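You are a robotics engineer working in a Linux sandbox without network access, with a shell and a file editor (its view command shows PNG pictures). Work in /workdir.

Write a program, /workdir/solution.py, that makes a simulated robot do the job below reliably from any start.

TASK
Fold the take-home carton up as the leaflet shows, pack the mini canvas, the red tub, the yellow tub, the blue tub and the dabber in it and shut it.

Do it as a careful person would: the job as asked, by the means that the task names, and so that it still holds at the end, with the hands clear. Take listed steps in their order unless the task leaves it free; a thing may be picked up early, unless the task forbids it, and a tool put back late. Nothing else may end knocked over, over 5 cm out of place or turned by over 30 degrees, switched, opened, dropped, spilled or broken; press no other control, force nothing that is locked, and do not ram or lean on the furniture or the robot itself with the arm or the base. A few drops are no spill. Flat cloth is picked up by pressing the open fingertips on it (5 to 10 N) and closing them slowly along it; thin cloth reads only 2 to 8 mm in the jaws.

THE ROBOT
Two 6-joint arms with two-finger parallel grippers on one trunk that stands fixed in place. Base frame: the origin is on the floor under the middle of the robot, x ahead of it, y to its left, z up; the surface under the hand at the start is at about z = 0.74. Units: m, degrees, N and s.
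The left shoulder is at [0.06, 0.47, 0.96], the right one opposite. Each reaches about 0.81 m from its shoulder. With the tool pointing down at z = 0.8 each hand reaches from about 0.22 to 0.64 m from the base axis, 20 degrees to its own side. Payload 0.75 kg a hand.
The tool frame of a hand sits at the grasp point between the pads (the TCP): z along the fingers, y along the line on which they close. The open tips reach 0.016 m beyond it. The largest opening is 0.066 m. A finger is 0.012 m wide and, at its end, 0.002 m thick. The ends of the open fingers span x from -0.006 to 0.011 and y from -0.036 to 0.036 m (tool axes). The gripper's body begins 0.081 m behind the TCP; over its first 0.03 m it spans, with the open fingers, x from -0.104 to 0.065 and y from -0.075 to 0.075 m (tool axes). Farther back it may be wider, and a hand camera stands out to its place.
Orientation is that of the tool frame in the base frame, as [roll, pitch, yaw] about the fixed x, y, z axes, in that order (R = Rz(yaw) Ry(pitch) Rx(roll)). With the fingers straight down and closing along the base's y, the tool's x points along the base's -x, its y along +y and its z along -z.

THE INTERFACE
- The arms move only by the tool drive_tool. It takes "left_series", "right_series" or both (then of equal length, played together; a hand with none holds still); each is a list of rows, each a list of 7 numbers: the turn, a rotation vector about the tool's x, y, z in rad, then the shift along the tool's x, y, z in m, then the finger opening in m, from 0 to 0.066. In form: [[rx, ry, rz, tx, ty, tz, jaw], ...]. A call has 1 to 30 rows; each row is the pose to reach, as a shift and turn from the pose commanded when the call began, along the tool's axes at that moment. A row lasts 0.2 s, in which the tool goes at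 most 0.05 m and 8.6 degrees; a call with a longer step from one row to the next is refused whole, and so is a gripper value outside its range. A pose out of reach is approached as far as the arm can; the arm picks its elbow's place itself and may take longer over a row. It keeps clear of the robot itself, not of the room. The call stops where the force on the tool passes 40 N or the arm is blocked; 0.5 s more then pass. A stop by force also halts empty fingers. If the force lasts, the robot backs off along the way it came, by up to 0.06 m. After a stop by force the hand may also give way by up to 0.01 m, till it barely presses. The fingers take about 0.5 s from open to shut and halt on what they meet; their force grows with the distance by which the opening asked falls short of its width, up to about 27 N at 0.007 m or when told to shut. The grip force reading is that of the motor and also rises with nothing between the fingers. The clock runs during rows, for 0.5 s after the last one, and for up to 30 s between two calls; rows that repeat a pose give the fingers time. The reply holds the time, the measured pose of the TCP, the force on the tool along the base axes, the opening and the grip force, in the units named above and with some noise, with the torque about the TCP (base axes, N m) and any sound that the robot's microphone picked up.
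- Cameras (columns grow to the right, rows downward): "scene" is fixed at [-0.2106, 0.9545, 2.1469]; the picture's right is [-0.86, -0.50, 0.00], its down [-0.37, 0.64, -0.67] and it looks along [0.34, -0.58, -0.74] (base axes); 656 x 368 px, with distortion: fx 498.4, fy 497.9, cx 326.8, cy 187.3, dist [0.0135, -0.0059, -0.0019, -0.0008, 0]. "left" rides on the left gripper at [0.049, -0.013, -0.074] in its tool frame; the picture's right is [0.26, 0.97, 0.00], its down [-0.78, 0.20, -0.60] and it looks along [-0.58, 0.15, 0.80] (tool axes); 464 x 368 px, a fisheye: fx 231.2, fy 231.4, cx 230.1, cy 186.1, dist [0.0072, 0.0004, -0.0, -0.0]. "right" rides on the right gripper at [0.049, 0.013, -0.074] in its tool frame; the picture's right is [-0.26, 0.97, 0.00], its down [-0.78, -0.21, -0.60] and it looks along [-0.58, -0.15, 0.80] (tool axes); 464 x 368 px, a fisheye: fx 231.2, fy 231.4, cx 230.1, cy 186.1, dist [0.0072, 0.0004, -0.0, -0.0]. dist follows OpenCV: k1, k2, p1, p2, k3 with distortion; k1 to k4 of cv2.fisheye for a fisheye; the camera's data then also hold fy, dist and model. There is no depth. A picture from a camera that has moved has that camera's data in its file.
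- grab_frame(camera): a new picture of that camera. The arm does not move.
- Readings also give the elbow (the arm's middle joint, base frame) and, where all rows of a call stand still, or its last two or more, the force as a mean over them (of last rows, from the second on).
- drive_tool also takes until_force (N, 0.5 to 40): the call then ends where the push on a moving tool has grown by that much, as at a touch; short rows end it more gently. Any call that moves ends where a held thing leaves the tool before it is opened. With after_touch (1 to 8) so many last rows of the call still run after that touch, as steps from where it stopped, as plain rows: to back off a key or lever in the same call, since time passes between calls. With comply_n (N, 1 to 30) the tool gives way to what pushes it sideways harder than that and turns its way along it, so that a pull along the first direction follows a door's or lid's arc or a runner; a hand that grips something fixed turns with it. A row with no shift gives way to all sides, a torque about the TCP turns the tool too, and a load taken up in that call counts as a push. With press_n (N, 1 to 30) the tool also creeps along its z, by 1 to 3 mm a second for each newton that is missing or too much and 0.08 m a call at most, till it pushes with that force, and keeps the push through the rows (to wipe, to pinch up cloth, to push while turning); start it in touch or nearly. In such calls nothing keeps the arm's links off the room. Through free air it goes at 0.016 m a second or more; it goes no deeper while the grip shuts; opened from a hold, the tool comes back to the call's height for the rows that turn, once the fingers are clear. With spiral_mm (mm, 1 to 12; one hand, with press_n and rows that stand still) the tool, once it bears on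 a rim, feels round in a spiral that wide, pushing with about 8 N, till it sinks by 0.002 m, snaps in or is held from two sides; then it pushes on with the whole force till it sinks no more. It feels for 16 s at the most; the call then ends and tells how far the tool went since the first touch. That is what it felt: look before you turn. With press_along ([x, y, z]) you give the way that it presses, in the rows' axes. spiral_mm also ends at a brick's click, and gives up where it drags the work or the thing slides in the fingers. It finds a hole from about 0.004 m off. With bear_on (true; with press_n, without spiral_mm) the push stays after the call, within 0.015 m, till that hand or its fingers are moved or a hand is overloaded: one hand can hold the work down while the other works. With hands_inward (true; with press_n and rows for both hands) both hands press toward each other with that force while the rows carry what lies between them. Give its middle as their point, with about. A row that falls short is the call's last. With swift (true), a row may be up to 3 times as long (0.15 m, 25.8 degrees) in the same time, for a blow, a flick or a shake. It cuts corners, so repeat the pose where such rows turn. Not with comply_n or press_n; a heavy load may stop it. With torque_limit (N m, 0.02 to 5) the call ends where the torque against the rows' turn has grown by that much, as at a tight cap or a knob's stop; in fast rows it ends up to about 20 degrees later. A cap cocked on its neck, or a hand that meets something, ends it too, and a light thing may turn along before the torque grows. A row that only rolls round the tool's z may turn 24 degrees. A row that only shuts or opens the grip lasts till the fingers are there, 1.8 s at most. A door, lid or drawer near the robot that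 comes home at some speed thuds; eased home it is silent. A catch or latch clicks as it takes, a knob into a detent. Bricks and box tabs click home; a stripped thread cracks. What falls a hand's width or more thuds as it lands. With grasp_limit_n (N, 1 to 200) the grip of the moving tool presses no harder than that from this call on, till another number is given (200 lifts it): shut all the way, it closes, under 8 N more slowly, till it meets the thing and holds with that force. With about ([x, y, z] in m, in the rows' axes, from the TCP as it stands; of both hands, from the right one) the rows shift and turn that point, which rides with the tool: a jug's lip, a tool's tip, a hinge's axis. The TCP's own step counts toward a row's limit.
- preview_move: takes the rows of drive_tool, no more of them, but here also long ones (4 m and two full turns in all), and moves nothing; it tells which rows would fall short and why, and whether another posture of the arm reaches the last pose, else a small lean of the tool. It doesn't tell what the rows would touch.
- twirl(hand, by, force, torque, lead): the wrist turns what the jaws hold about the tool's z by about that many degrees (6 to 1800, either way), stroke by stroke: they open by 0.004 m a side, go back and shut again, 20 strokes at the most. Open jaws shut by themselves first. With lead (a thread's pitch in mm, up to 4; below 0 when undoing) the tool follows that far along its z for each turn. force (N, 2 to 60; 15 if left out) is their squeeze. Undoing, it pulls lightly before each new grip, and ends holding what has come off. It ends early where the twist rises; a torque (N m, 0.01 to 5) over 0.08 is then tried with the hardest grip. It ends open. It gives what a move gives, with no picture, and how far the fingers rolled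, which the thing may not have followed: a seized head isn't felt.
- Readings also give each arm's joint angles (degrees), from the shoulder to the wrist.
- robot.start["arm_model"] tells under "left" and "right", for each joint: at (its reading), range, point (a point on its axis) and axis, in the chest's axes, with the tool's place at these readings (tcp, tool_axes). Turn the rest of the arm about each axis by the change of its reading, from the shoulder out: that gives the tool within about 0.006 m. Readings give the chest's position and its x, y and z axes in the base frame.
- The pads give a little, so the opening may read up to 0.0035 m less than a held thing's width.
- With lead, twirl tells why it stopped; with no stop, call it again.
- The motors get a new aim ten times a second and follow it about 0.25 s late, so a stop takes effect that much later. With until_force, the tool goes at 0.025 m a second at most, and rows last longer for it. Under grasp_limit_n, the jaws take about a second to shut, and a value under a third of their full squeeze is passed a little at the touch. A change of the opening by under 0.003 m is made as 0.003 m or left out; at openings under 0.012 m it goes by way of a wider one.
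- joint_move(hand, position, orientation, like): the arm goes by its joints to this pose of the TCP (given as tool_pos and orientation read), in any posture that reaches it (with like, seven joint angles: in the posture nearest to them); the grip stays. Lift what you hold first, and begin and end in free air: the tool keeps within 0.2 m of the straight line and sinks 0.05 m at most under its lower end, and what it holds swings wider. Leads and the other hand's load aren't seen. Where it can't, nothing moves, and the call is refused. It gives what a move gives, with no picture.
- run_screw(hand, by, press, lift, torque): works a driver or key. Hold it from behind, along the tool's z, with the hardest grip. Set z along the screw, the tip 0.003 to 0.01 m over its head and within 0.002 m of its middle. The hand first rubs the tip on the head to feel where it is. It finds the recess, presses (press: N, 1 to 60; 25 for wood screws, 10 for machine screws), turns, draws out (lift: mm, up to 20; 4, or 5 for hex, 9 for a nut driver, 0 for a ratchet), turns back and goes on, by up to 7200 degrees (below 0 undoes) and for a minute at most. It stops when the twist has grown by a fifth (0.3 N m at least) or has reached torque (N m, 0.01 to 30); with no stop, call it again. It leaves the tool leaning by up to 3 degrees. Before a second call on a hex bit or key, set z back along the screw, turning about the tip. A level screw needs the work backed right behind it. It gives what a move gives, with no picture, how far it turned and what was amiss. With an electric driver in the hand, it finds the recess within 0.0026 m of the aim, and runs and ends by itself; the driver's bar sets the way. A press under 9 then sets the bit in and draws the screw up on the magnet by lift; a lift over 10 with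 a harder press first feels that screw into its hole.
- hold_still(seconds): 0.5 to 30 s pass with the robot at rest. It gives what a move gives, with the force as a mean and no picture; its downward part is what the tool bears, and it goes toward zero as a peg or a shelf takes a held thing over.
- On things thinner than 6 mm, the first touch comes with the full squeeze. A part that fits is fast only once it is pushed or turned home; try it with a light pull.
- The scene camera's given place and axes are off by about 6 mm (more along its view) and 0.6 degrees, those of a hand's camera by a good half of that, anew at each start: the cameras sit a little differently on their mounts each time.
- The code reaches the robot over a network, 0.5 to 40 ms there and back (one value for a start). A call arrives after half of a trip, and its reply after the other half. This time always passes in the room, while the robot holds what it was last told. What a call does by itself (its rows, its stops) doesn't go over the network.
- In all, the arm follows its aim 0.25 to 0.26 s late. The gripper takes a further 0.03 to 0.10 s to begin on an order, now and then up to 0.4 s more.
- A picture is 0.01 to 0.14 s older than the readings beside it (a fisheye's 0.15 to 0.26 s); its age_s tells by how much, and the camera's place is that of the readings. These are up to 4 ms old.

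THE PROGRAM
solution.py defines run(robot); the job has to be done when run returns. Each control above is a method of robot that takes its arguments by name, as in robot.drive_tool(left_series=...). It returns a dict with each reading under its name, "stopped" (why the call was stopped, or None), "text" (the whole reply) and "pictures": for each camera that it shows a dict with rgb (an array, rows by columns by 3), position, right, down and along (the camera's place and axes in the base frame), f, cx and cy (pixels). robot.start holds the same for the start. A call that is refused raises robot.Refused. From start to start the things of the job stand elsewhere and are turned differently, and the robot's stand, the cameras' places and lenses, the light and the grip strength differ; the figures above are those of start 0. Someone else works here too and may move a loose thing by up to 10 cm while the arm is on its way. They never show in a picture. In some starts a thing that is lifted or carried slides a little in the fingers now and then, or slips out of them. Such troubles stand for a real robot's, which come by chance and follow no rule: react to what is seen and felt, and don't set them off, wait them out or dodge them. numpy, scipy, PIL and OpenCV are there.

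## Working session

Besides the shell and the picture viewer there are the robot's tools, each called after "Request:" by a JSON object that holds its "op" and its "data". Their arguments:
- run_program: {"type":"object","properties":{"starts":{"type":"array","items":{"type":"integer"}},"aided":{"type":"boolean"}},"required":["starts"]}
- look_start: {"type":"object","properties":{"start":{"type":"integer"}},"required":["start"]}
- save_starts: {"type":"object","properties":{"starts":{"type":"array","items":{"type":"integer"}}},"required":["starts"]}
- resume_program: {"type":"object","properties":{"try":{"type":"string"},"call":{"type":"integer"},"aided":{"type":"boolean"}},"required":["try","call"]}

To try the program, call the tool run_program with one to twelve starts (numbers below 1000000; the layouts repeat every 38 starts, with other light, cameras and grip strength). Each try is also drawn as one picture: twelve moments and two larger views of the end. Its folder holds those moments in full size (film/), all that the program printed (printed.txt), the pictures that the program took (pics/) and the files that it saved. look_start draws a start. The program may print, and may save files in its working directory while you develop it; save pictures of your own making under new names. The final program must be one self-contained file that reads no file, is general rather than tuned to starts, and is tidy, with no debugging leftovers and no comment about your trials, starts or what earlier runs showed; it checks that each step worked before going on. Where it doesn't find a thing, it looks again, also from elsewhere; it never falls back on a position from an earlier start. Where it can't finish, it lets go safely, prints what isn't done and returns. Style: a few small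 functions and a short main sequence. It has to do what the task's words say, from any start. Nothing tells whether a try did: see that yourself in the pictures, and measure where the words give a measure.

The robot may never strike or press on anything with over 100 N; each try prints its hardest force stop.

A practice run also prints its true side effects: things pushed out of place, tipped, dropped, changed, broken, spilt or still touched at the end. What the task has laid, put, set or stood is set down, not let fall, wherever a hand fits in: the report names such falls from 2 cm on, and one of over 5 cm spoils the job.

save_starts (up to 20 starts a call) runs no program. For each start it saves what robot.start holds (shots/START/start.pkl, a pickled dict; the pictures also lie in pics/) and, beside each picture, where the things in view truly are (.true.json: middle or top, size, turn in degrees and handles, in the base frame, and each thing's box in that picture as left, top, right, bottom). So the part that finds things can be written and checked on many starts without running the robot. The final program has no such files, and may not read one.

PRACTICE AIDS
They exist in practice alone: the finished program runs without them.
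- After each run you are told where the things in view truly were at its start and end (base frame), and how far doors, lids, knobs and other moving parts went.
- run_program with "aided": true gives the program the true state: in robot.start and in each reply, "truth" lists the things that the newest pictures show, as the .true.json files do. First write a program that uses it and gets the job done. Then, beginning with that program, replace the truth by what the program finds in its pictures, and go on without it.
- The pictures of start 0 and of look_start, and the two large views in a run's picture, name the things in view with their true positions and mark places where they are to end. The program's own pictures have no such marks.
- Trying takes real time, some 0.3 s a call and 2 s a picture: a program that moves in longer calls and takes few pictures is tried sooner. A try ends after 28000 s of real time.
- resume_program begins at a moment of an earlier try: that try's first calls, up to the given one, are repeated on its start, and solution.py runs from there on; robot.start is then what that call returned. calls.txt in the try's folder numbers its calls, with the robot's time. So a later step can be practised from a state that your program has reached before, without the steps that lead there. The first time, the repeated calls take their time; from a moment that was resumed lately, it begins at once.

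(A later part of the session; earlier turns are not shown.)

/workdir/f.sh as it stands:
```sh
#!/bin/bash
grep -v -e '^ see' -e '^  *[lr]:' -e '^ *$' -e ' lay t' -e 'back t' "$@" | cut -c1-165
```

```bash
cd /workdir; cat dev/j1.py; cat dev/rig2.py; cat dev/lab1.py
```

```text
def retreat(rig):
    """Lets go and lifts both hands after a step has gone wrong."""
    for _ in range(3):
        try:
            jaw = {h: max(a.jaw, 0.025 * (a.gap > 0.0015)) for h, a in rig.arm.items()}
            for a in rig.arm.values(): a.restart()
            return rig.drive({h: [(raised(rig.tool(h), mm), jaw[h], STILL) for mm in (0, 0, 15, max(15, 1000 * (0.87 - rig.tool(h)[2, 3])))] for h in HANDS})
        except Upset: pass

def place(g, spot, tol=.02):
    for _ in range(2):
        C = g.belief.carton()
        if np.hypot(*(C[:2, 3] - spot)) < tol and abs(C[1, 0]) < .12: break
        (carry if max(g.belief.angles()[n] for n in ('sideL', 'sideR')) > 55 else slide)(g, pose(np.eye(3), [*spot, TABLE_Z])); g.aid(); mark(g, 'placed')

#                hand, along, (holder's along, inside), top
FLAPS = dict(sideR=('right', [-60, -40], ([40, 20, 60, 0], 91), 148), sideL=('right', [-40, -60, -20], ([40, 20, 60, 0], 91), 148),
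             wingR=('left', [255, 270, 235], ([180, 200, 160], 100), 168), wingL=('left', [255, 270, 235], ([180, 200, 160], 100), 168),
             flap=('left', [0, -30, 30], ([0, -20, 20], 145), 168))

def start_flap(g, name):
    f, sh = g.pick((4.5, 6.5), (.2, .7))
    if name == 'sideR': tip_up(g, name, 'sideL', 'right', [-30, -50, -10], (name, [75, 55], -16), 37, sh, f)
    if name == 'sideL': rock(g, name, 'sideR', 'right', [-55, -35], (name, [75, 55], -16))
    if name == 'wingL': tip_up(g, name, 'wingR', 'left', [270, 250, 290], (name, [185, 200], -14), 37, sh, f)
    if name == 'wingR': rock(g, name, 'wingL', 'left', [275, 255], (name, [185, 200], -14))
    if name == 'flap': rock(g, name, 'wingL', 'right', [210, 230], (name, [0, 20, -20], -18), 35, 0)

def stand(g, name, tried):
    hand, alongs, hold, top = FLAPS[name]; angle = g.belief.angles()[name]
    if angle < 2.5 and tried % 4 < 3: start_flap(g, name)
    elif angle < 38: scoop(g, name, hand, alongs, (name, hold[0], hold[1] + 12))
    else: lay(g, name, hand, alongs, top, (name, *hold))

def main(g):
    A = lambda n: g.belief.angles()[n]
    def do(tag, done, op, at, tries=3, tol=.025):
        for k in range(tries):
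            if done() or tag in g.done: break
            try: place(g, at, tol); op(k)
            except Upset as why: print('UPSET', tag, why); retreat(g); g.snap('right'); g.aid(); g.snap('left')
            g.aid(); mark(g, tag)
        assert done() or tag in g.done, tag
        g.done.add(tag); print('DONE', tag, g.last['clock'])
        if OPT.get('upto') == tag: raise KeyboardInterrupt
    TRAY, LID, SHUT = (.40, -.09), (.385, -.17), (.385, -.08)
    try:
        if not hasattr(g, 'done'): 
            g.done = set()
            for x, y, z in ((.28, .2, 1.02), (.32, .40, .98)):
                g.swing({h: pose(aim(-Z, Y), [x, y * k, z]) for h, k in (('left', 1), ('right', -1))}); time.sleep(.3)
                for c in HANDS if SIM else (*HANDS, 'scene'): g.snap(c, 'survey')
            g.swing(PARK)
        if A('inner') < 75:
            for n in ('sideR', 'sideL'): do(n, lambda: A(n) > 80, lambda k: stand(g, n, k), TRAY, 8, .018)
            for n in ('fearR', 'fearL', 'bearR', 'bearL'): do(n, lambda: A(n) > 65, lambda k: fold_ear(g, n, 'right' if n[0] == 'f' else 'left'), TRAY)
            do('lip', lambda: A('front') > 6, lambda k: rock(g, 'front', 'sideL', 'left', [45, 20], ('front', [0, 20, -20], -22), 38, .4), TRAY)
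            OPT['log'] = 1
            do('front', lambda: A('inner') > 75 and A('top') > 78, lambda k: roll_front(g, 'right'), (.41, -.10), 3, .03)
        OPT['log'] = OPT.get('wl', 0)
        for n in ('wingL', 'wingR', 'flap'): do(n, lambda: A(n) > 76, lambda k: stand(g, n, k), LID, 8)
        OPT['log'] = 1
        do('back', lambda: A('back') > 30, lambda k: raise_back(g, lift_lid(g)), SHUT, 2)
        shut(g); mark(g, 'shut')
        g.robot.hold_still(seconds=3); g.swing(PARK); SIM or g.snap('scene'); g.snap('left'); g.snap('right'); g.state('end', 'left')
    except KeyboardInterrupt: pass
def finger_outline(gap):
    pts, tan = [], []
    for s in (-1, 1):
        d = np.linspace(2, 50, 20); pts.append(np.c_[-1.18 - .346 * d, s * (gap * 500 + .03 + .092 * d), 16 - d]); tan.append(np.tile([-.346 * s, .092, -s], (20, 1)))
        k = np.linspace(.2, .8, 6); pts.append(np.c_[-1.18 + 9.75 * k, s * (gap * 500 + .03) + 0 * k, 16 + 0 * k]); tan.append(np.tile([-s, 0, 0], (6, 1)))
        d = np.linspace(2, 35, 20); pts.append(np.c_[8.57 + .209 * d, s * (gap * 500 + 2.2 + .406 * d), 16 - d]); tan.append(np.tile([-.209 * s, -.406, s], (20, 1)))
    return np.vstack(pts) / 1000, np.vstack(tan)
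def fit_mount(c, M0, gap):
    p, t3 = finger_outline(gap); x = np.zeros(6); prior = np.array([.0035] * 3 + [.005] * 3)
    M = lambda x: pose(Rot.from_rotvec(x[3:]).as_matrix() @ M0[:3, :3], M0[:3, 3] + x[:3])
    for W in [25, 15, 8, 4, 3, 2]:
        uv = c.project(p, M(x)); t = c.project(p + t3 * 1e-4, M(x)) - uv; t /= np.linalg.norm(t, axis=1)[:, None]; n = -np.c_[t[:, 1], -t[:, 0]]
        g = cv2.GaussianBlur(np.minimum(c.rgb.max(2), 255 if W < 5 else 110).astype(np.float32), (0, 0), 0.7)
        s = np.arange(-W - 1, W + 1.01, .5); q = (uv[:, None] + n[:, None] * s[None, :, None]).astype(np.float32)
        pr = cv2.remap(g, q[..., 0], q[..., 1], cv2.INTER_LINEAR); e0 = np.clip(pr[:, 2:] - pr[:, :-2], 0, None); e = e0 * (pr[:, 1:-1] < 170); s = s[1:-1]
        j = (e * np.exp(-.5 * (s / W) ** 2)).argmax(1); w = (e0 * (abs(np.arange(len(s)) - j[:, None]) <= 3)) ** 2
        tgt = uv + n * ((w * s).sum(1) / (w.sum(1) + 1e-9))[:, None]; ok = e.max(1) > 5
        f = lambda x: ((c.project(p, M(x)) - tgt) * n).sum(1)
        for _ in range(6):
            r = f(x); J = np.stack([(f(x + 1e-5 * e) - r) / 1e-5 for e in np.eye(6)], 1)
            sg = max(.5, W / 4); w = ok / (1 + (r / sg) ** 2) / sg ** 2
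            x = x - np.linalg.solve(J.T @ (J * w[:, None]) + np.diag(prior ** -2), J.T @ (w * r) + x / prior ** 2)
    return M(x)

STIFFNESS = np.radians([58, 175, 150, 60, 37, 10])
FRICTION = np.array([.2, .85, .5, .6, .35, .75])
SAG = np.array([0, -.25, .1, 0, 0, 0])
OPEN = 0.066

def between(A, B, t):
    return turned(A, turn_between(A, B) * t, (B - A)[:3, 3] * t)

class Upset(Exception):
    """A step did not go as planned."""

class Arm:
    """One arm's readings and commands."""
    def __init__(s, name, reply):
        s.name = name; s.take(reply)
        s.jaw = OPEN; s.restart()
    def take(s, r):
        h = s.name
        s.read = pose(Rot.from_euler('xyz', r[h + '_orientation'], degrees=True).as_matrix(), r[h + '_tool_pos'])
        s.q = joints_of(h, r); s.force = np.array(r[h + '_wrist_force']); s.gap = r[h + '_finger_gap']; s.grip = r[h + '_grasp_force']
    def restart(s):
        s.command = s.goal = s.read; s.aimed = s.q; s.slack = np.zeros(6); s.trim = np.zeros(6); s.push = np.zeros(3)
    def catch_up(s, share=1., most=2):
        """Adds to the next commands what the arm has fallen short by."""
        J = Belief.arm_jacobian(s.name, s.q)[:, :6] * np.array([.1, .1, .1, 1, 1, 1])[:, None]
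        short = np.degrees(np.linalg.solve(J.T @ J + 1e-4 * np.eye(6), J.T @ np.r_[.1 * turn_between(s.read, s.goal), (s.goal - s.read)[:3, 3]]))
        s.trim += np.clip(share * short, -most, most); s.aimed = s.aimed - short
    def order(s, T, push):
        """The pose to command so that the soft arm comes to T while it pushes with this force."""
        q = solve(s.name, T, s.aimed)[0]
        s.slack = np.clip(s.slack + (q - s.aimed) / 0.3, -1, 1); s.aimed = q; s.goal = T; s.push = push
        J = Belief.arm_jacobian(s.name, q)[:, :6]
        e = J @ np.radians(s.slack * FRICTION + SAG + s.trim + J[3:].T @ push / STIFFNESS)
        return turned(T, e[:3], e[3:])

class Rig:
    def __init__(s, robot):
        s.robot = robot; s.arm = {h: Arm(h, robot.start) for h in HANDS}; s.last = robot.start; s.belief = None
        s.mount = {}
        for h, a in s.arm.items():
            cam = Cam(robot.start['pictures'][h]); s.mount[h] = fit_mount(cam, inv(a.read) @ cam.T, a.gap)
    def take(s, reply):
        s.last = reply
        for h, a in s.arm.items():
            q, F = a.q, a.force; a.take(reply); moved = abs(a.q - q).max(); load = np.linalg.norm(a.force - F) * (moved > 0.15)
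            sd = np.radians(abs(a.q - q) * .006 + np.array([.05, .05, .07, .2, .2, .2]) * (min(moved / 3, 1) + load / 15))
            if s.belief: s.belief.loosen(Belief.ARM[h], [*sd, *[min(moved, 30) * 2e-5] * 3])
    def tool(s, h): return s.belief.true_tool(h, s.arm[h].read, s.arm[h].q)
    def wanted(s, h): return s.belief.true_tool(h, s.arm[h].goal, s.arm[h].aimed)
    def as_read(s, h, T, like):
        return s.belief.true_tool(h, T, solve(h, T, like)[0], sign=-1)
    def drive(s, plans, step=0.03, turn=7., **options):
        """plans: for each hand a list of (true pose, opening, push), of equal lengths; passes through them in even rows."""
        knots = {h: [(s.arm[h].goal, s.arm[h].jaw, s.arm[h].push)] + [(s.as_read(h, T, s.arm[h].aimed), j, np.array(f, float)) for T, j, f in P] for h, P in plans.items()}
        rows = {h: [] for h in plans}
        for k in range(len(next(iter(plans.values())))):
            ends = {h: P[k:k + 2] for h, P in knots.items()}
            n = max(max(np.linalg.norm((b[0] - a[0])[:3, 3]) / step, np.degrees(np.linalg.norm(turn_between(a[0], b[0]))) / turn) for a, b in ends.values())
            n = max(1, int(np.ceil(n)))
            for t in np.arange(1, n + 1) / n:
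                for h, (a, b) in ends.items():
                    rows[h].append((s.arm[h].order(between(a[0], b[0], t), a[2] + (b[2] - a[2]) * t), a[1] + (b[1] - a[1]) * t))
        s.send(rows, **options)
    def send(s, rows, **options):
        limit = 3 if options.get('swift') else 1; even = {h: [] for h in rows}
        for k in range(len(next(iter(rows.values())))):
            ends = {h: (r[k - 1][0] if k else s.arm[h].command, *r[k]) for h, r in rows.items()}
            n = int(max(max(np.linalg.norm((b - a)[:3, 3]) / .049, np.linalg.norm(turn_between(a, b)) / .148) for a, b, _ in ends.values()) / limit) + 1
            for h, (a, b, jaw) in ends.items(): even[h] += [(between(a, b, (i + 1) / n), jaw) for i in range(n)]
        for k in range(0, len(next(iter(even.values()))), 30):
            series = {}
            for h, r in even.items():
                a = s.arm[h]; local = [(inv(a.command) @ T, jaw) for T, jaw in r[k:k + 30]]
                series[h + '_series'] = [[float(v) for v in (*Rot.from_matrix(D[:3, :3]).as_rotvec(), *D[:3, 3], np.clip(jaw, 0, OPEN))] for D, jaw in local]
                a.command, a.jaw = r[k:k + 30][-1]
            s.take(s.robot.drive_tool(**series, **options))
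            if s.last['stopped']:
                for h, a in s.arm.items():
                    if h in rows or np.linalg.norm(a.force) < 12 < np.linalg.norm(a.push): a.restart()
                raise Upset(s.last['stopped'])
    def travel(s, goals, jaws=None):
        """Up, across and down through free air."""
        for h in HANDS:
            near = h not in goals and any(room(h, s.wanted(h), [], [balls(k, T)]) < 25 for k, T in goals.items())
            if near and not s.arm[h].push.any(): goals = {**goals, h: PARK[h]}
        starts = {h: s.wanted(h) for h in goals}; card = np.einsum('nij,nj->ni', s.belief.frames()[E_PANEL, :3], np.c_[E_POINT, np.ones(len(E_POINT))])
        def above(h, T):
            line = np.linspace(apply(starts[h], TIP), apply(goals[h], TIP), 12); near = np.linalg.norm(card[:, None, :2] - line[:, :2], axis=2).min(1) < 0.07
            return raised(T, max(0, card[near, 2].max(initial=0.795) + 0.035 - apply(T, TIP)[2]) * 1000)
        far = any(np.linalg.norm((T - starts[h])[:2, 3]) > 0.02 or np.linalg.norm(turn_between(T, starts[h])) > 0.6 for h, T in goals.items())
        s.swing(*([{h: above(h, T) for h, T in poses.items()} for poses in (starts, goals)] if far else []), goals, jaws=jaws)
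    def go(s, h, T=None, jaw=None, push=(0, 0, 0), **options):
        return s.drive({h: [(s.wanted(h) if T is None else T, s.arm[h].jaw if jaw is None else jaw, push)]}, **options)
    def swing(s, *stops, jaws=None):
        """Quick moves through free air, turning as the joints would."""
        plans = {h: [] for h in stops[0]}; last = {h: s.wanted(h) for h in plans}
        for k, goals in enumerate(stops):
            ends = {h: (last[h], T, solve(h, last[h])[0], solve(h, T)[0]) for h, T in goals.items()}; last = goals
            n = int(np.ceil(max(max(abs(q1 - q0).max() / 18, np.linalg.norm((B - A)[:3, 3]) / .07, np.linalg.norm(turn_between(A, B)) / .3) for A, B, q0, q1 in ends.values()) - 0.05))
            for h, (A, B, q0, q1) in ends.items():
                s.arm[h].trim[:] = 0; jaw = (jaws or {}).get(h, s.arm[h].jaw) if k or len(stops) == 1 else s.arm[h].jaw
                plans[h] += [(pose((chain(h, q0 + (q1 - q0) * t)[0] if t < 1 else B)[:3, :3], (A + (B - A) * t)[:3, 3]), jaw, (0, 0, 0)) for t in np.arange(1, n + 1) / max(n, 1)]
        if any(plans.values()): s.drive(plans, step=.1, turn=22, swift=True)
    def settle(s, goals, within=0.001, tries=2):
        """Brings hands that are in free air exactly to these poses."""
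        for _ in range(tries):
            plans = {}
            for h, T in goals.items():
                a = s.arm[h]; now = s.tool(h)
                if np.linalg.norm(apply(T, TIP) - apply(now, TIP)) < within and np.linalg.norm(turn_between(now, T)) < 15 * within: continue
                a.catch_up(); plans[h] = [(T, a.jaw, a.push)]
            if not plans: return
            s.drive(plans)
    def look(s, h):
        time.sleep(0.25)
        reply = s.robot.grab_frame(camera=h); pic = reply['pictures'][h]; a = s.arm[h]
        if h + '_tool_pos' in reply: s.take(reply)
        share, found = s.belief.update(pic, h, a.read, a.q, s.mount[h])
        if found > 0.5: s.belief.accept()
        return pic, share, found

TIP = np.array([0.0037, 0, 0.016])
def tip(side=0, gap=0.): return TIP + [0, side * gap / 2, 0]
import builtins, pickle
np.set_printoptions(suppress=True,linewidth=200)
SIM=globals().get('SIM')
if not SIM:
    _LOG=open('log.txt','w')
    def print(*a): builtins.print(*a,file=_LOG); _LOG.flush()
NICE={'left side':'sideL','right side':'sideR','left front ear':'fearL','right front ear':'fearR','left back ear':'bearL','right back ear':'bearR','front wall':'front','wall top':'top','inner wall':'inner','back wall':'back','lid':'lid','lid flap':'flap','left lid wing':'wingL','right lid wing':'wingR'}
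class Lab(Rig):
    def __init__(s,robot):
        s.truth={}; s.log=[]; s.moves=[]; s.fresh=set(); super().__init__(robot); s.note(robot.start)
        t=s.truth['carton']; s.belief=Belief(pose(rot(Z,t['yaw']),[*t['centre'][:2],TABLE_Z])); s.aid()
    def note(s,r):
        if r.get('truth'): s.fresh=set()
        for t in r.get('truth') or []:
            n=t['name'].replace('take-home ','').replace('carton ',''); n=NICE.get(n,n); s.truth[n]=t; s.fresh.add(n)
    def take(s,r):
        super().take(r); s.note(r)
        extra=[l for l in r['text'].split('\n') if l and not l.startswith(('left_','right_','clock','chest','stops so far','left joints','right joints'))]
        if extra or r['stopped']:
            m=' '.join(extra or [r['stopped']]).replace(', approached as far as the arm can','').replace('(the readings are from after the stop)','').replace('the commanded pose is now the measured one','')[:150]; key=''.join(c for c in m if c.isalpha())
            if key!=s.__dict__.get('moan'): print('   !!',s.robot.n,m)
            s.moan=key
    def aid(s,sd=1.):
        """Takes the carton's place and angles from the truth."""
        B=s.belief
        if 'carton' in s.fresh:
            t=s.truth['carton']; B.C0=pose(rot(Z,t['yaw']),[*t['centre'][:2],TABLE_Z]); k=np.radians(t['tilt']+.15)
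            for i,d in enumerate([k,k,.006,.0005,.0005,k*.08]): B.reset(i,0,d)
        for n in HINGES:
            if n in s.fresh: B.expect(n,s.truth[n]['now'],sd)
    def see(s,h,tag='',aid=True):
        if aid and not SIM: s.note(s.robot.grab_frame(camera=h)) if False else None
        if aid: s.aid()
        before=pickle.dumps(s.belief); pic,share,found=s.look(h); a=s.arm[h]
        if aid and found>.5: pass
        if not SIM: s.log.append(dict(tag=tag,cam=h,pic=pic,read=a.read,q=a.q,mount=s.mount[h],truth={n:s.truth[n] for n in s.fresh},belief=before,n=s.robot.n)); pickle.dump(s.log.pop(),open('log.pkl','ab'))
        J=Belief.arm_jacobian(h,a.q); e=J@s.belief.x[Belief.ARM[h]]
        msg=f' see {h} {tag} {found:.2f} err {np.degrees(e[:3]).round(1)} {(e[3:]*1000).round(1)}'
        if SIM: msg+=f' off by {((apply(inv(s.belief.carton())@s.tool(h),TIP)-apply(inv(SIM.body("base"))@SIM.body(h),TIP))*1000).round(1)}'
        print(msg)
    def pick(s,*opts):
        s.rng=s.__dict__.get('rng') or np.random.default_rng(int(s.mount['left'][0,3]*1e7)); return [o[s.rng.integers(len(o))] for o in opts]
    def snap(s,cam,tag=''):
        r=s.robot.grab_frame(camera=cam); s.note(r)
        if not SIM: s.log.append(dict(tag=tag,cam=cam,pic=r['pictures'][cam],truth={n:s.truth[n] for n in s.fresh},n=s.robot.n,**(dict(read=s.arm[cam].read,q=s.arm[cam].q,mount=s.mount[cam]) if cam in HANDS else {}))); pickle.dump(s.log.pop(),open('log.pkl','ab'))
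    def state(s,tag,*hands,view=None):
        t=s.truth['carton']; C=pose(rot(Z,t['yaw']),[*t['centre'][:2],TABLE_Z]); out=f"#{s.robot.n} {tag} t={s.last['clock']:.1f}"
        said=s.__dict__.setdefault('said',{})
        for h in hands:
            a=s.arm[h]
            if h!=hands[0]: out+=f' | hold {np.linalg.norm(a.force):.0f}'; continue
            out+=f" | {h[0]} {(apply(inv(C)@s.tool(h),TIP)*1000).round(0)} e{(C[:3,:3].T@(a.read-a.goal)[:3,3]*1000).round(0)} F{(C[:3,:3].T@a.force).round(0)} gap {a.gap*1000:.1f}/{a.grip:.0f}"
        out+=' | '+' '.join(f"{n}={s.truth[n]['now']:.0f}" for n in HINGES if n in s.fresh and abs(s.truth[n]['now']-said.get(n,0))>1.6)+f" | {t['centre']} {t['yaw']} {t['tilt']}"
        said.update({n:s.truth[n]['now'] for n in HINGES if n in s.fresh and abs(s.truth[n]['now']-said.get(n,0))>1.6})
        print(out.replace('. ',' ').replace('.]',']').replace('  ',' ').replace('[ ','['))
        if SIM:
            print('      ',' '.join(w for w in SIM.touch().split() if not (len(hands)>1 and w.startswith(hands[1][0]+':') and ('>base' in w or '>lid' in w))),*[f'q{h[0]}{s.arm[h].q.round(0).astype(int).tolist()}' for h in hands if abs(s.arm[h].q[4])<15 or s.arm[h].q[1]>64 or abs(s.arm[h].q[[3,5]]).max()>165],SIM.hits or ''); SIM.hits={}
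            if view is not False and not OPT.get('noview'): SIM.view(**{**VIEW,**OPT.get('view',{}),**(view or {})},tag=tag)
VIEW=dict(az=-100,el=15,width=.45)
class Counted:
    """Counts calls and keeps the rig's state before each, for resuming."""
    def __init__(s,robot,n=0): s._r=robot; s.n=n; s.start=robot.start; s.Refused=robot.Refused; s.rig=None; s.states={}
    def keep(s):
        if s.rig: s.states[s.n]=pickle.dumps(_plain(s.rig))
    def save(s): pickle.dump(s.states,open('states.pkl','wb'))
    def __getattr__(s,name):
        def call(**kw):
            s.n+=1; return getattr(s._r,name)(**kw)
        return call
def _plain(g):
    d={k:v for k,v in g.__dict__.items() if k not in('robot','log','arm','belief','last')}
    d['last']={k:v for k,v in g.last.items() if k!='pictures'}; d['arm']={h:a.__dict__ for h,a in g.arm.items()}
    d['belief']={k:v for k,v in g.belief.__dict__.items() if k not in('debug','fit')}
    return d
Belief.__reduce__=lambda s:(dict,([(k,v) for k,v in s.__dict__.items() if k not in('debug','fit')],))
def _revive(cls,d): o=cls.__new__(cls); o.__dict__.update(d); return o
def mark(g,tag):
    g.robot.keep(); print(f'== mark {g.robot.n} {tag}')
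    if not SIM: g.robot.save()
def run(robot):
    st=globals().get('RESUME'); r=Counted(robot,st[0] if st else 0)
    if st and st[1]:
        d=pickle.loads(st[1]); g=_revive(Lab,d); g.arm={h:_revive(Arm,a) for h,a in d['arm'].items()}; g.belief=_revive(Belief,d['belief']); g.robot=r; g.log=[]
    elif st:
        g=Lab.__new__(Lab); g.truth={}; g.log=[]; g.fresh=set(); g.robot=r; g.arm={h:Arm(h,robot.start) for h in HANDS}; g.last=robot.start; g.mount={h:np.array(m) for h,m in st[2].items()}
        g.note(r.grab_frame(camera='scene')); g.belief=Belief(np.eye(4)); g.aid()
    else: g=Lab(r)
    r.rig=g
    try: main(g)
    except Exception:
        import traceback; print(traceback.format_exc())
    mark(g,'end'); return g
```

```bash
cd /workdir; ./f.sh runs/032_start8/log.txt | grep -v -e '^ stance' -e 'bears' | awk '/DONE bearL/{f=1} f' | cut -c1-200
```

```text
DONE bearL 237.6
#225 rocked t=254.1 | l [-102  44  75] e[3 3 -3] F[5 -8 -4] gap 30.5/0 | front=10 sideL=81 | [0.418, -0.102, 0.742] 3.0 0
== mark 225 lip
DONE lip 254.1
#235 over t=264.6 | r [-3 -187  38] e[2 -13 -6] F[7 -4 -5] gap 0.0/23 | hold 22 | front=21 top=6 inner=5 | [0.419, -0.103, 0.741] 3.0 0
#237 over t=265.8 | r [-8 -119  75] e[-3 7 -1] F[-6 -3 2] gap 0.0/24 | hold 25 | front=66 top=19 inner=9 fearR=86 | [0.419, -0.103, 0.741] 3.0 0
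#239 over t=266.8 | r [-10 -105  55] e[-5 9 -3] F[-5 -2 6] gap 44.0/1 | hold 24 | front=90 fearL=91 fearR=90 | [0.419, -0.103, 0.741] 3.0 0
#241 over t=268.3 | r [-4 -93 58] e[1 -2 -3] F[-1 -6 4] gap 43.2/0 | hold 24 | front=92 top=24 inner=12 fearL=100 fearR=106 | [0.419, -0.103, 0.741] 3.0 0
#243 over t=270.0 | r [-3 -87 56] e[2 -4 2] F[-0 -3 -1] gap 44.0/1 | hold 24 | top=38 inner=16 fearL=103 fearR=110 | [0.419, -0.103, 0.741] 3.0 0
#245 over t=271.3 | r [-3 -86 50] e[2 0 1] F[-2 -0 2] gap 32.0/5 | hold 25 | front=87 top=69 sideL=85 fearL=94 fearR=93 | [0.419, -0.103, 0.741] 3.0 0
#247 over t=273.2 | r [-7 -83 33] e[-2 -1 -4] F[-6 -4 8] gap 31.5/1 | hold 24 | top=98 inner=30 sideL=90 fearL=90 fearR=90 | [0.419, -0.104, 0.741] 3.0 0
#249 over t=274.7 | r [-7 -83  8] e[-2 -1 -6] F[-8 -5 6] gap 29.3/2 | hold 24 | front=89 inner=58 | [0.419, -0.104, 0.741] 3.0 0
#251 over t=275.7 | r [-6 -82  7] e[-1 -1 3] F[-7 -5 7] gap 29.7/4 | hold 24 | | [0.419, -0.104, 0.741] 3.0 0
#253 pinch t=277.0 | r [-7 -84  5] e[-1 5 1] F[4 4 -0] gap 25.5/9 | hold 24 | inner=62 | [0.42, -0.104, 0.741] 3.0 0
#255 jaw 12.9 t=278.0 | r [-6 -87  5] e[0 -1 1] F[-9 -7 8] gap 20.0/27 | hold 21 | top=82 inner=84 | [0.42, -0.104, 0.741] 3.0 0
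#257 jaw 9.8 t=278.9 | r [-5 -89  5] e[0 -1 1] F[6 3 3] gap 14.5/19 | hold 23 | top=72 inner=101 | [0.42, -0.104, 0.741] 3.0 0
#259 jaw 6.7 t=279.9 | r [-5 -93  4] e[1 -1 1] F[7 5 3] gap 8.3/24 | hold 23 | inner=109 | [0.42, -0.103, 0.741] 3.0 0
#261 jaw 8.7 t=281.4 | r [-5 -92  4] e[1 -0 1] F[2 2 0] gap 8.5/14 | hold 24 | top=79 inner=101 | [0.42, -0.104, 0.741] 3.0 0
#263 jaw 5.5 t=282.4 | r [-5 -92  4] e[1 -0 1] F[6 3 -0] gap 8.5/23 | hold 22 | | [0.42, -0.104, 0.741] 3.0 0
   !! 264 heard: click, click
#265 jaw 8.7 t=284.1 | r [-5 -92  4] e[1 -0 1] F[4 2 0] gap 9.5/2 | hold 24 | top=81 inner=99 | [0.42, -0.104, 0.741] 3.0 0
#267 up t=286.1 | r [-6 -94 84] e[-0 -2 -0] F[1 -0 -5] gap 39.8/0 | hold 24 | | [0.42, -0.104, 0.741] 3.0 0
#272 touch t=288.7 | r [-6 -88 54] e[-1 4 0] F[-3 -2 10] gap 0.0/26 | hold 23 | inner=98 | [0.42, -0.104, 0.741] 3.0 0
#275 pressed t=290.2 | r [-6 -88 49] e[-1 5 -3] F[3 2 29] gap 0.0/26 | top=95 inner=84 | [0.42, -0.104, 0.741] 3.0 0
#278 rolled t=291.4 | r [-3 -96 87] e[-1 1 -3] F[0 1 -4] gap 0.0/26 | | [0.42, -0.104, 0.741] 3.0 0
== mark 279 front
DONE front 293.4
#287 carried to [0.385 -0.17 ] t=303.5 | r [-91 16 81] e[2 1 2] F[-0 0 -6] gap 30.0/0 | sideR=90 | [0.386, -0.172, 0.742] -1.0 0
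== mark 287 placed
TIP wingL lean 0 F4.5 sh0.7 g3.5 [4: 2.1 g3.0] [20: 14.9 g3.3] [36: 29.4 g4.1] -> 7.0 [0.399, -0.162, 0.742] 3.0
== mark 310 wingL
SCOOP wingL lean 8 F8 g5.3 3.9 6.9 -> 44.7 [0.397, -0.159] 2.0
== mark 324 wingL
#337 laid t=356.8 | l [-103 265  68] e[1 -1 3] F[5 -6 -3] gap 0.0/25 | wingL=88 | [0.397, -0.159, 0.742] 2.0 0
== mark 338 wingL
DONE wingL 358.6
#354 rocked t=377.0 | l [-89 268 79] e[1 0 3] F[-0 2 -6] gap 30.2/0 | wingL=86 wingR=11 | [0.402, -0.154, 0.742] 2.0 0
== mark 354 wingR
SCOOP wingR lean -8 F7 g3.8 4.9 11.4 -> 40.0 [0.415, -0.144] 7.0
== mark 370 wingR
#378 carried to [0.385 -0.17 ] t=405.8 | r [96 25 78] e[-3 3 1] F[0 1 -5] gap 30.2/0 | wingR=39 | [0.378, -0.166, 0.742] -1.0 0
== mark 378 placed
#393 laid t=423.4 | l [104 265 58] e[-3 0 -4] F[-10  7  1] gap 0.0/11 | wingR=90 | [0.379, -0.165, 0.742] -1.0 0
== mark 394 wingR
DONE wingR 425.4
#408 rocked t=444.7 | r [-87 211 70] e[3 -5 -6] F[1 0 -4] gap 30.5/0 | flap=9 | [0.379, -0.167, 0.742] -1.0 0
== mark 408 flap
SCOOP flap lean 16 F7 g3.8 4.0 9.1 -> 50.9 [0.38, -0.164] -1.0
== mark 424 flap
#440 laid t=482.1 | l [5 346 66] e[-1 -1 2] F[5 -6 -3] gap 0.0/0 | flap=91 | [0.382, -0.161, 0.742] -1.0 0
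== mark 441 flap
DONE flap 484.1
#449 carried to [0.385 -0.08 ] t=494.8 | r [-94 17 79] e[-1 1 1] F[1 1 -4] gap 30.0/0 | | [0.385, -0.082, 0.742] 0.0 0
== mark 449 placed
#459 grip t=508.5 | l [-88 247 25] e[0 1 -0] F[-4 4 3] gap 2.2/11 | hold 18 | | [0.388, -0.078, 0.741] 0.0 0
#461 lid t=511.8 | l [-91 217 89] e[-2 -2 4] F[6 -10 -4] gap 2.5/9 | hold 18 | top=88 inner=91 lid=20 wingL=84 | [0.388, -0.076, 0.741] 0.0 0
#463 t=513.3 | l [-94 200 135] e[-1 1 5] F[-0 1 -4] gap 30.5/0 | hold 18 | | [0.388, -0.076, 0.741] 0.0 0
#464 lifted t=513.3 | l [-93 199 134] e[-1 1 5] F[-0 1 -4] gap 30.5/0 | | [0.388, -0.076, 0.741] 0.0 0
#470 raise t=520.6 | l [-5 134 195] e[-1 3 -4] F[-6 6 -0] gap 0.0/26 | hold 16 | lid=76 | [0.39, -0.078, 0.741] -1.0 0
#472 raise t=522.8 | l [19 138 30] e[25 21 -1] F[-6 21 10] gap 0.0/26 | hold 20 | back=20 lid=88 bearR=89 | [0.391, -0.08, 0.741] -2.0 0
#474 raise t=523.9 | l [30 136 36] e[36 33 1] F[-7 26 9] gap 0.0/26 | hold 23 | | [0.392, -0.083, 0.741] -2.0 0
#476 t=526.7 | l [-19 317 204] e[-4 3 2] F[-1 0 -4] gap 0.0/25 | hold 22 | | [0.392, -0.084, 0.741] -2.0 0
#477 raised t=526.7 | l [-19 317 204] e[-4 3 2] F[-1 0 -4] gap 0.0/25 | | [0.392, -0.084, 0.741] -2.0 0
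== mark 478 back
#489 grip t=540.8 | l [-103 228  58] e[-2 -1 -2] F[-1 2 3] gap 2.7/11 | hold 25 | lid=20 wingL=53 | [0.395, -0.08, 0.741] -1.0 0
#491 lid t=544.5 | l [-105 189 110] e[0 -1 -0] F[4 -12 -9] gap 3.5/9 | hold 24 | top=87 inner=92 lid=27 wingL=57 | [0.396, -0.079, 0.741] -2.0 0
#493 t=546.1 | l [-135 162 137] e[0 3 1] F[-2 9 -0] gap 30.5/0 | hold 23 | wingL=69 | [0.396, -0.079, 0.741] -2.0 0
#494 lifted t=546.1 | l [-136 161 134] e[0 3 1] F[-2 9 -0] gap 30.5/0 | | [0.396, -0.079, 0.741] -2.0 0
#500 raise t=553.8 | l [-0 129 196] e[-0 0 -4] F[-7 5 -1] gap 0.0/25 | hold 24 | lid=80 | [0.396, -0.079, 0.741] -2.0 0
#502 raise t=555.8 | l [20 123 38] e[19 10 7] F[-7 17 12] gap 0.0/25 | hold 21 | lid=118 bearR=163 | [0.396, -0.079, 0.741] -2.0 0
#504 raise t=556.7 | l [20 122 38] e[24 22 2] F[-10 26 12] gap 0.0/25 | hold 27 | | [0.399, -0.082, 0.741] -3.0 0
#506 t=559.7 | l [-15 313 205] e[-6 4 2] F[1 -1 -5] gap 0.0/26 | hold 26 | | [0.399, -0.082, 0.741] -3.0 0
#507 raised t=559.7 | l [-15 313 205] e[-6 4 2] F[1 -1 -5] gap 0.0/26 | | [0.399, -0.082, 0.741] -3.0 0
== mark 508 back
Traceback (most recent call last):
  File "solution.py", line 504, in run
    try: main(g)
         ~~~~^^^
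  File "solution.py", line 959, in main
    do('back', lambda: A('back') > 30, lambda k: raise_back(g, lift_lid(g)), SHUT, 2)
    ~~^^^^^^^^^^^^^^^^^^^^^^^^^^^^^^^^^^^^^^^^^^^^^^^^^^^^^^^^^^^^^^^^^^^^^^^^^^^^^^^
  File "solution.py", line 939, in do
    assert done() or tag in g.done, tag
           ^^^^^^^^^^^^^^^^^^^^^^^
AssertionError: back
== mark 508 end
```

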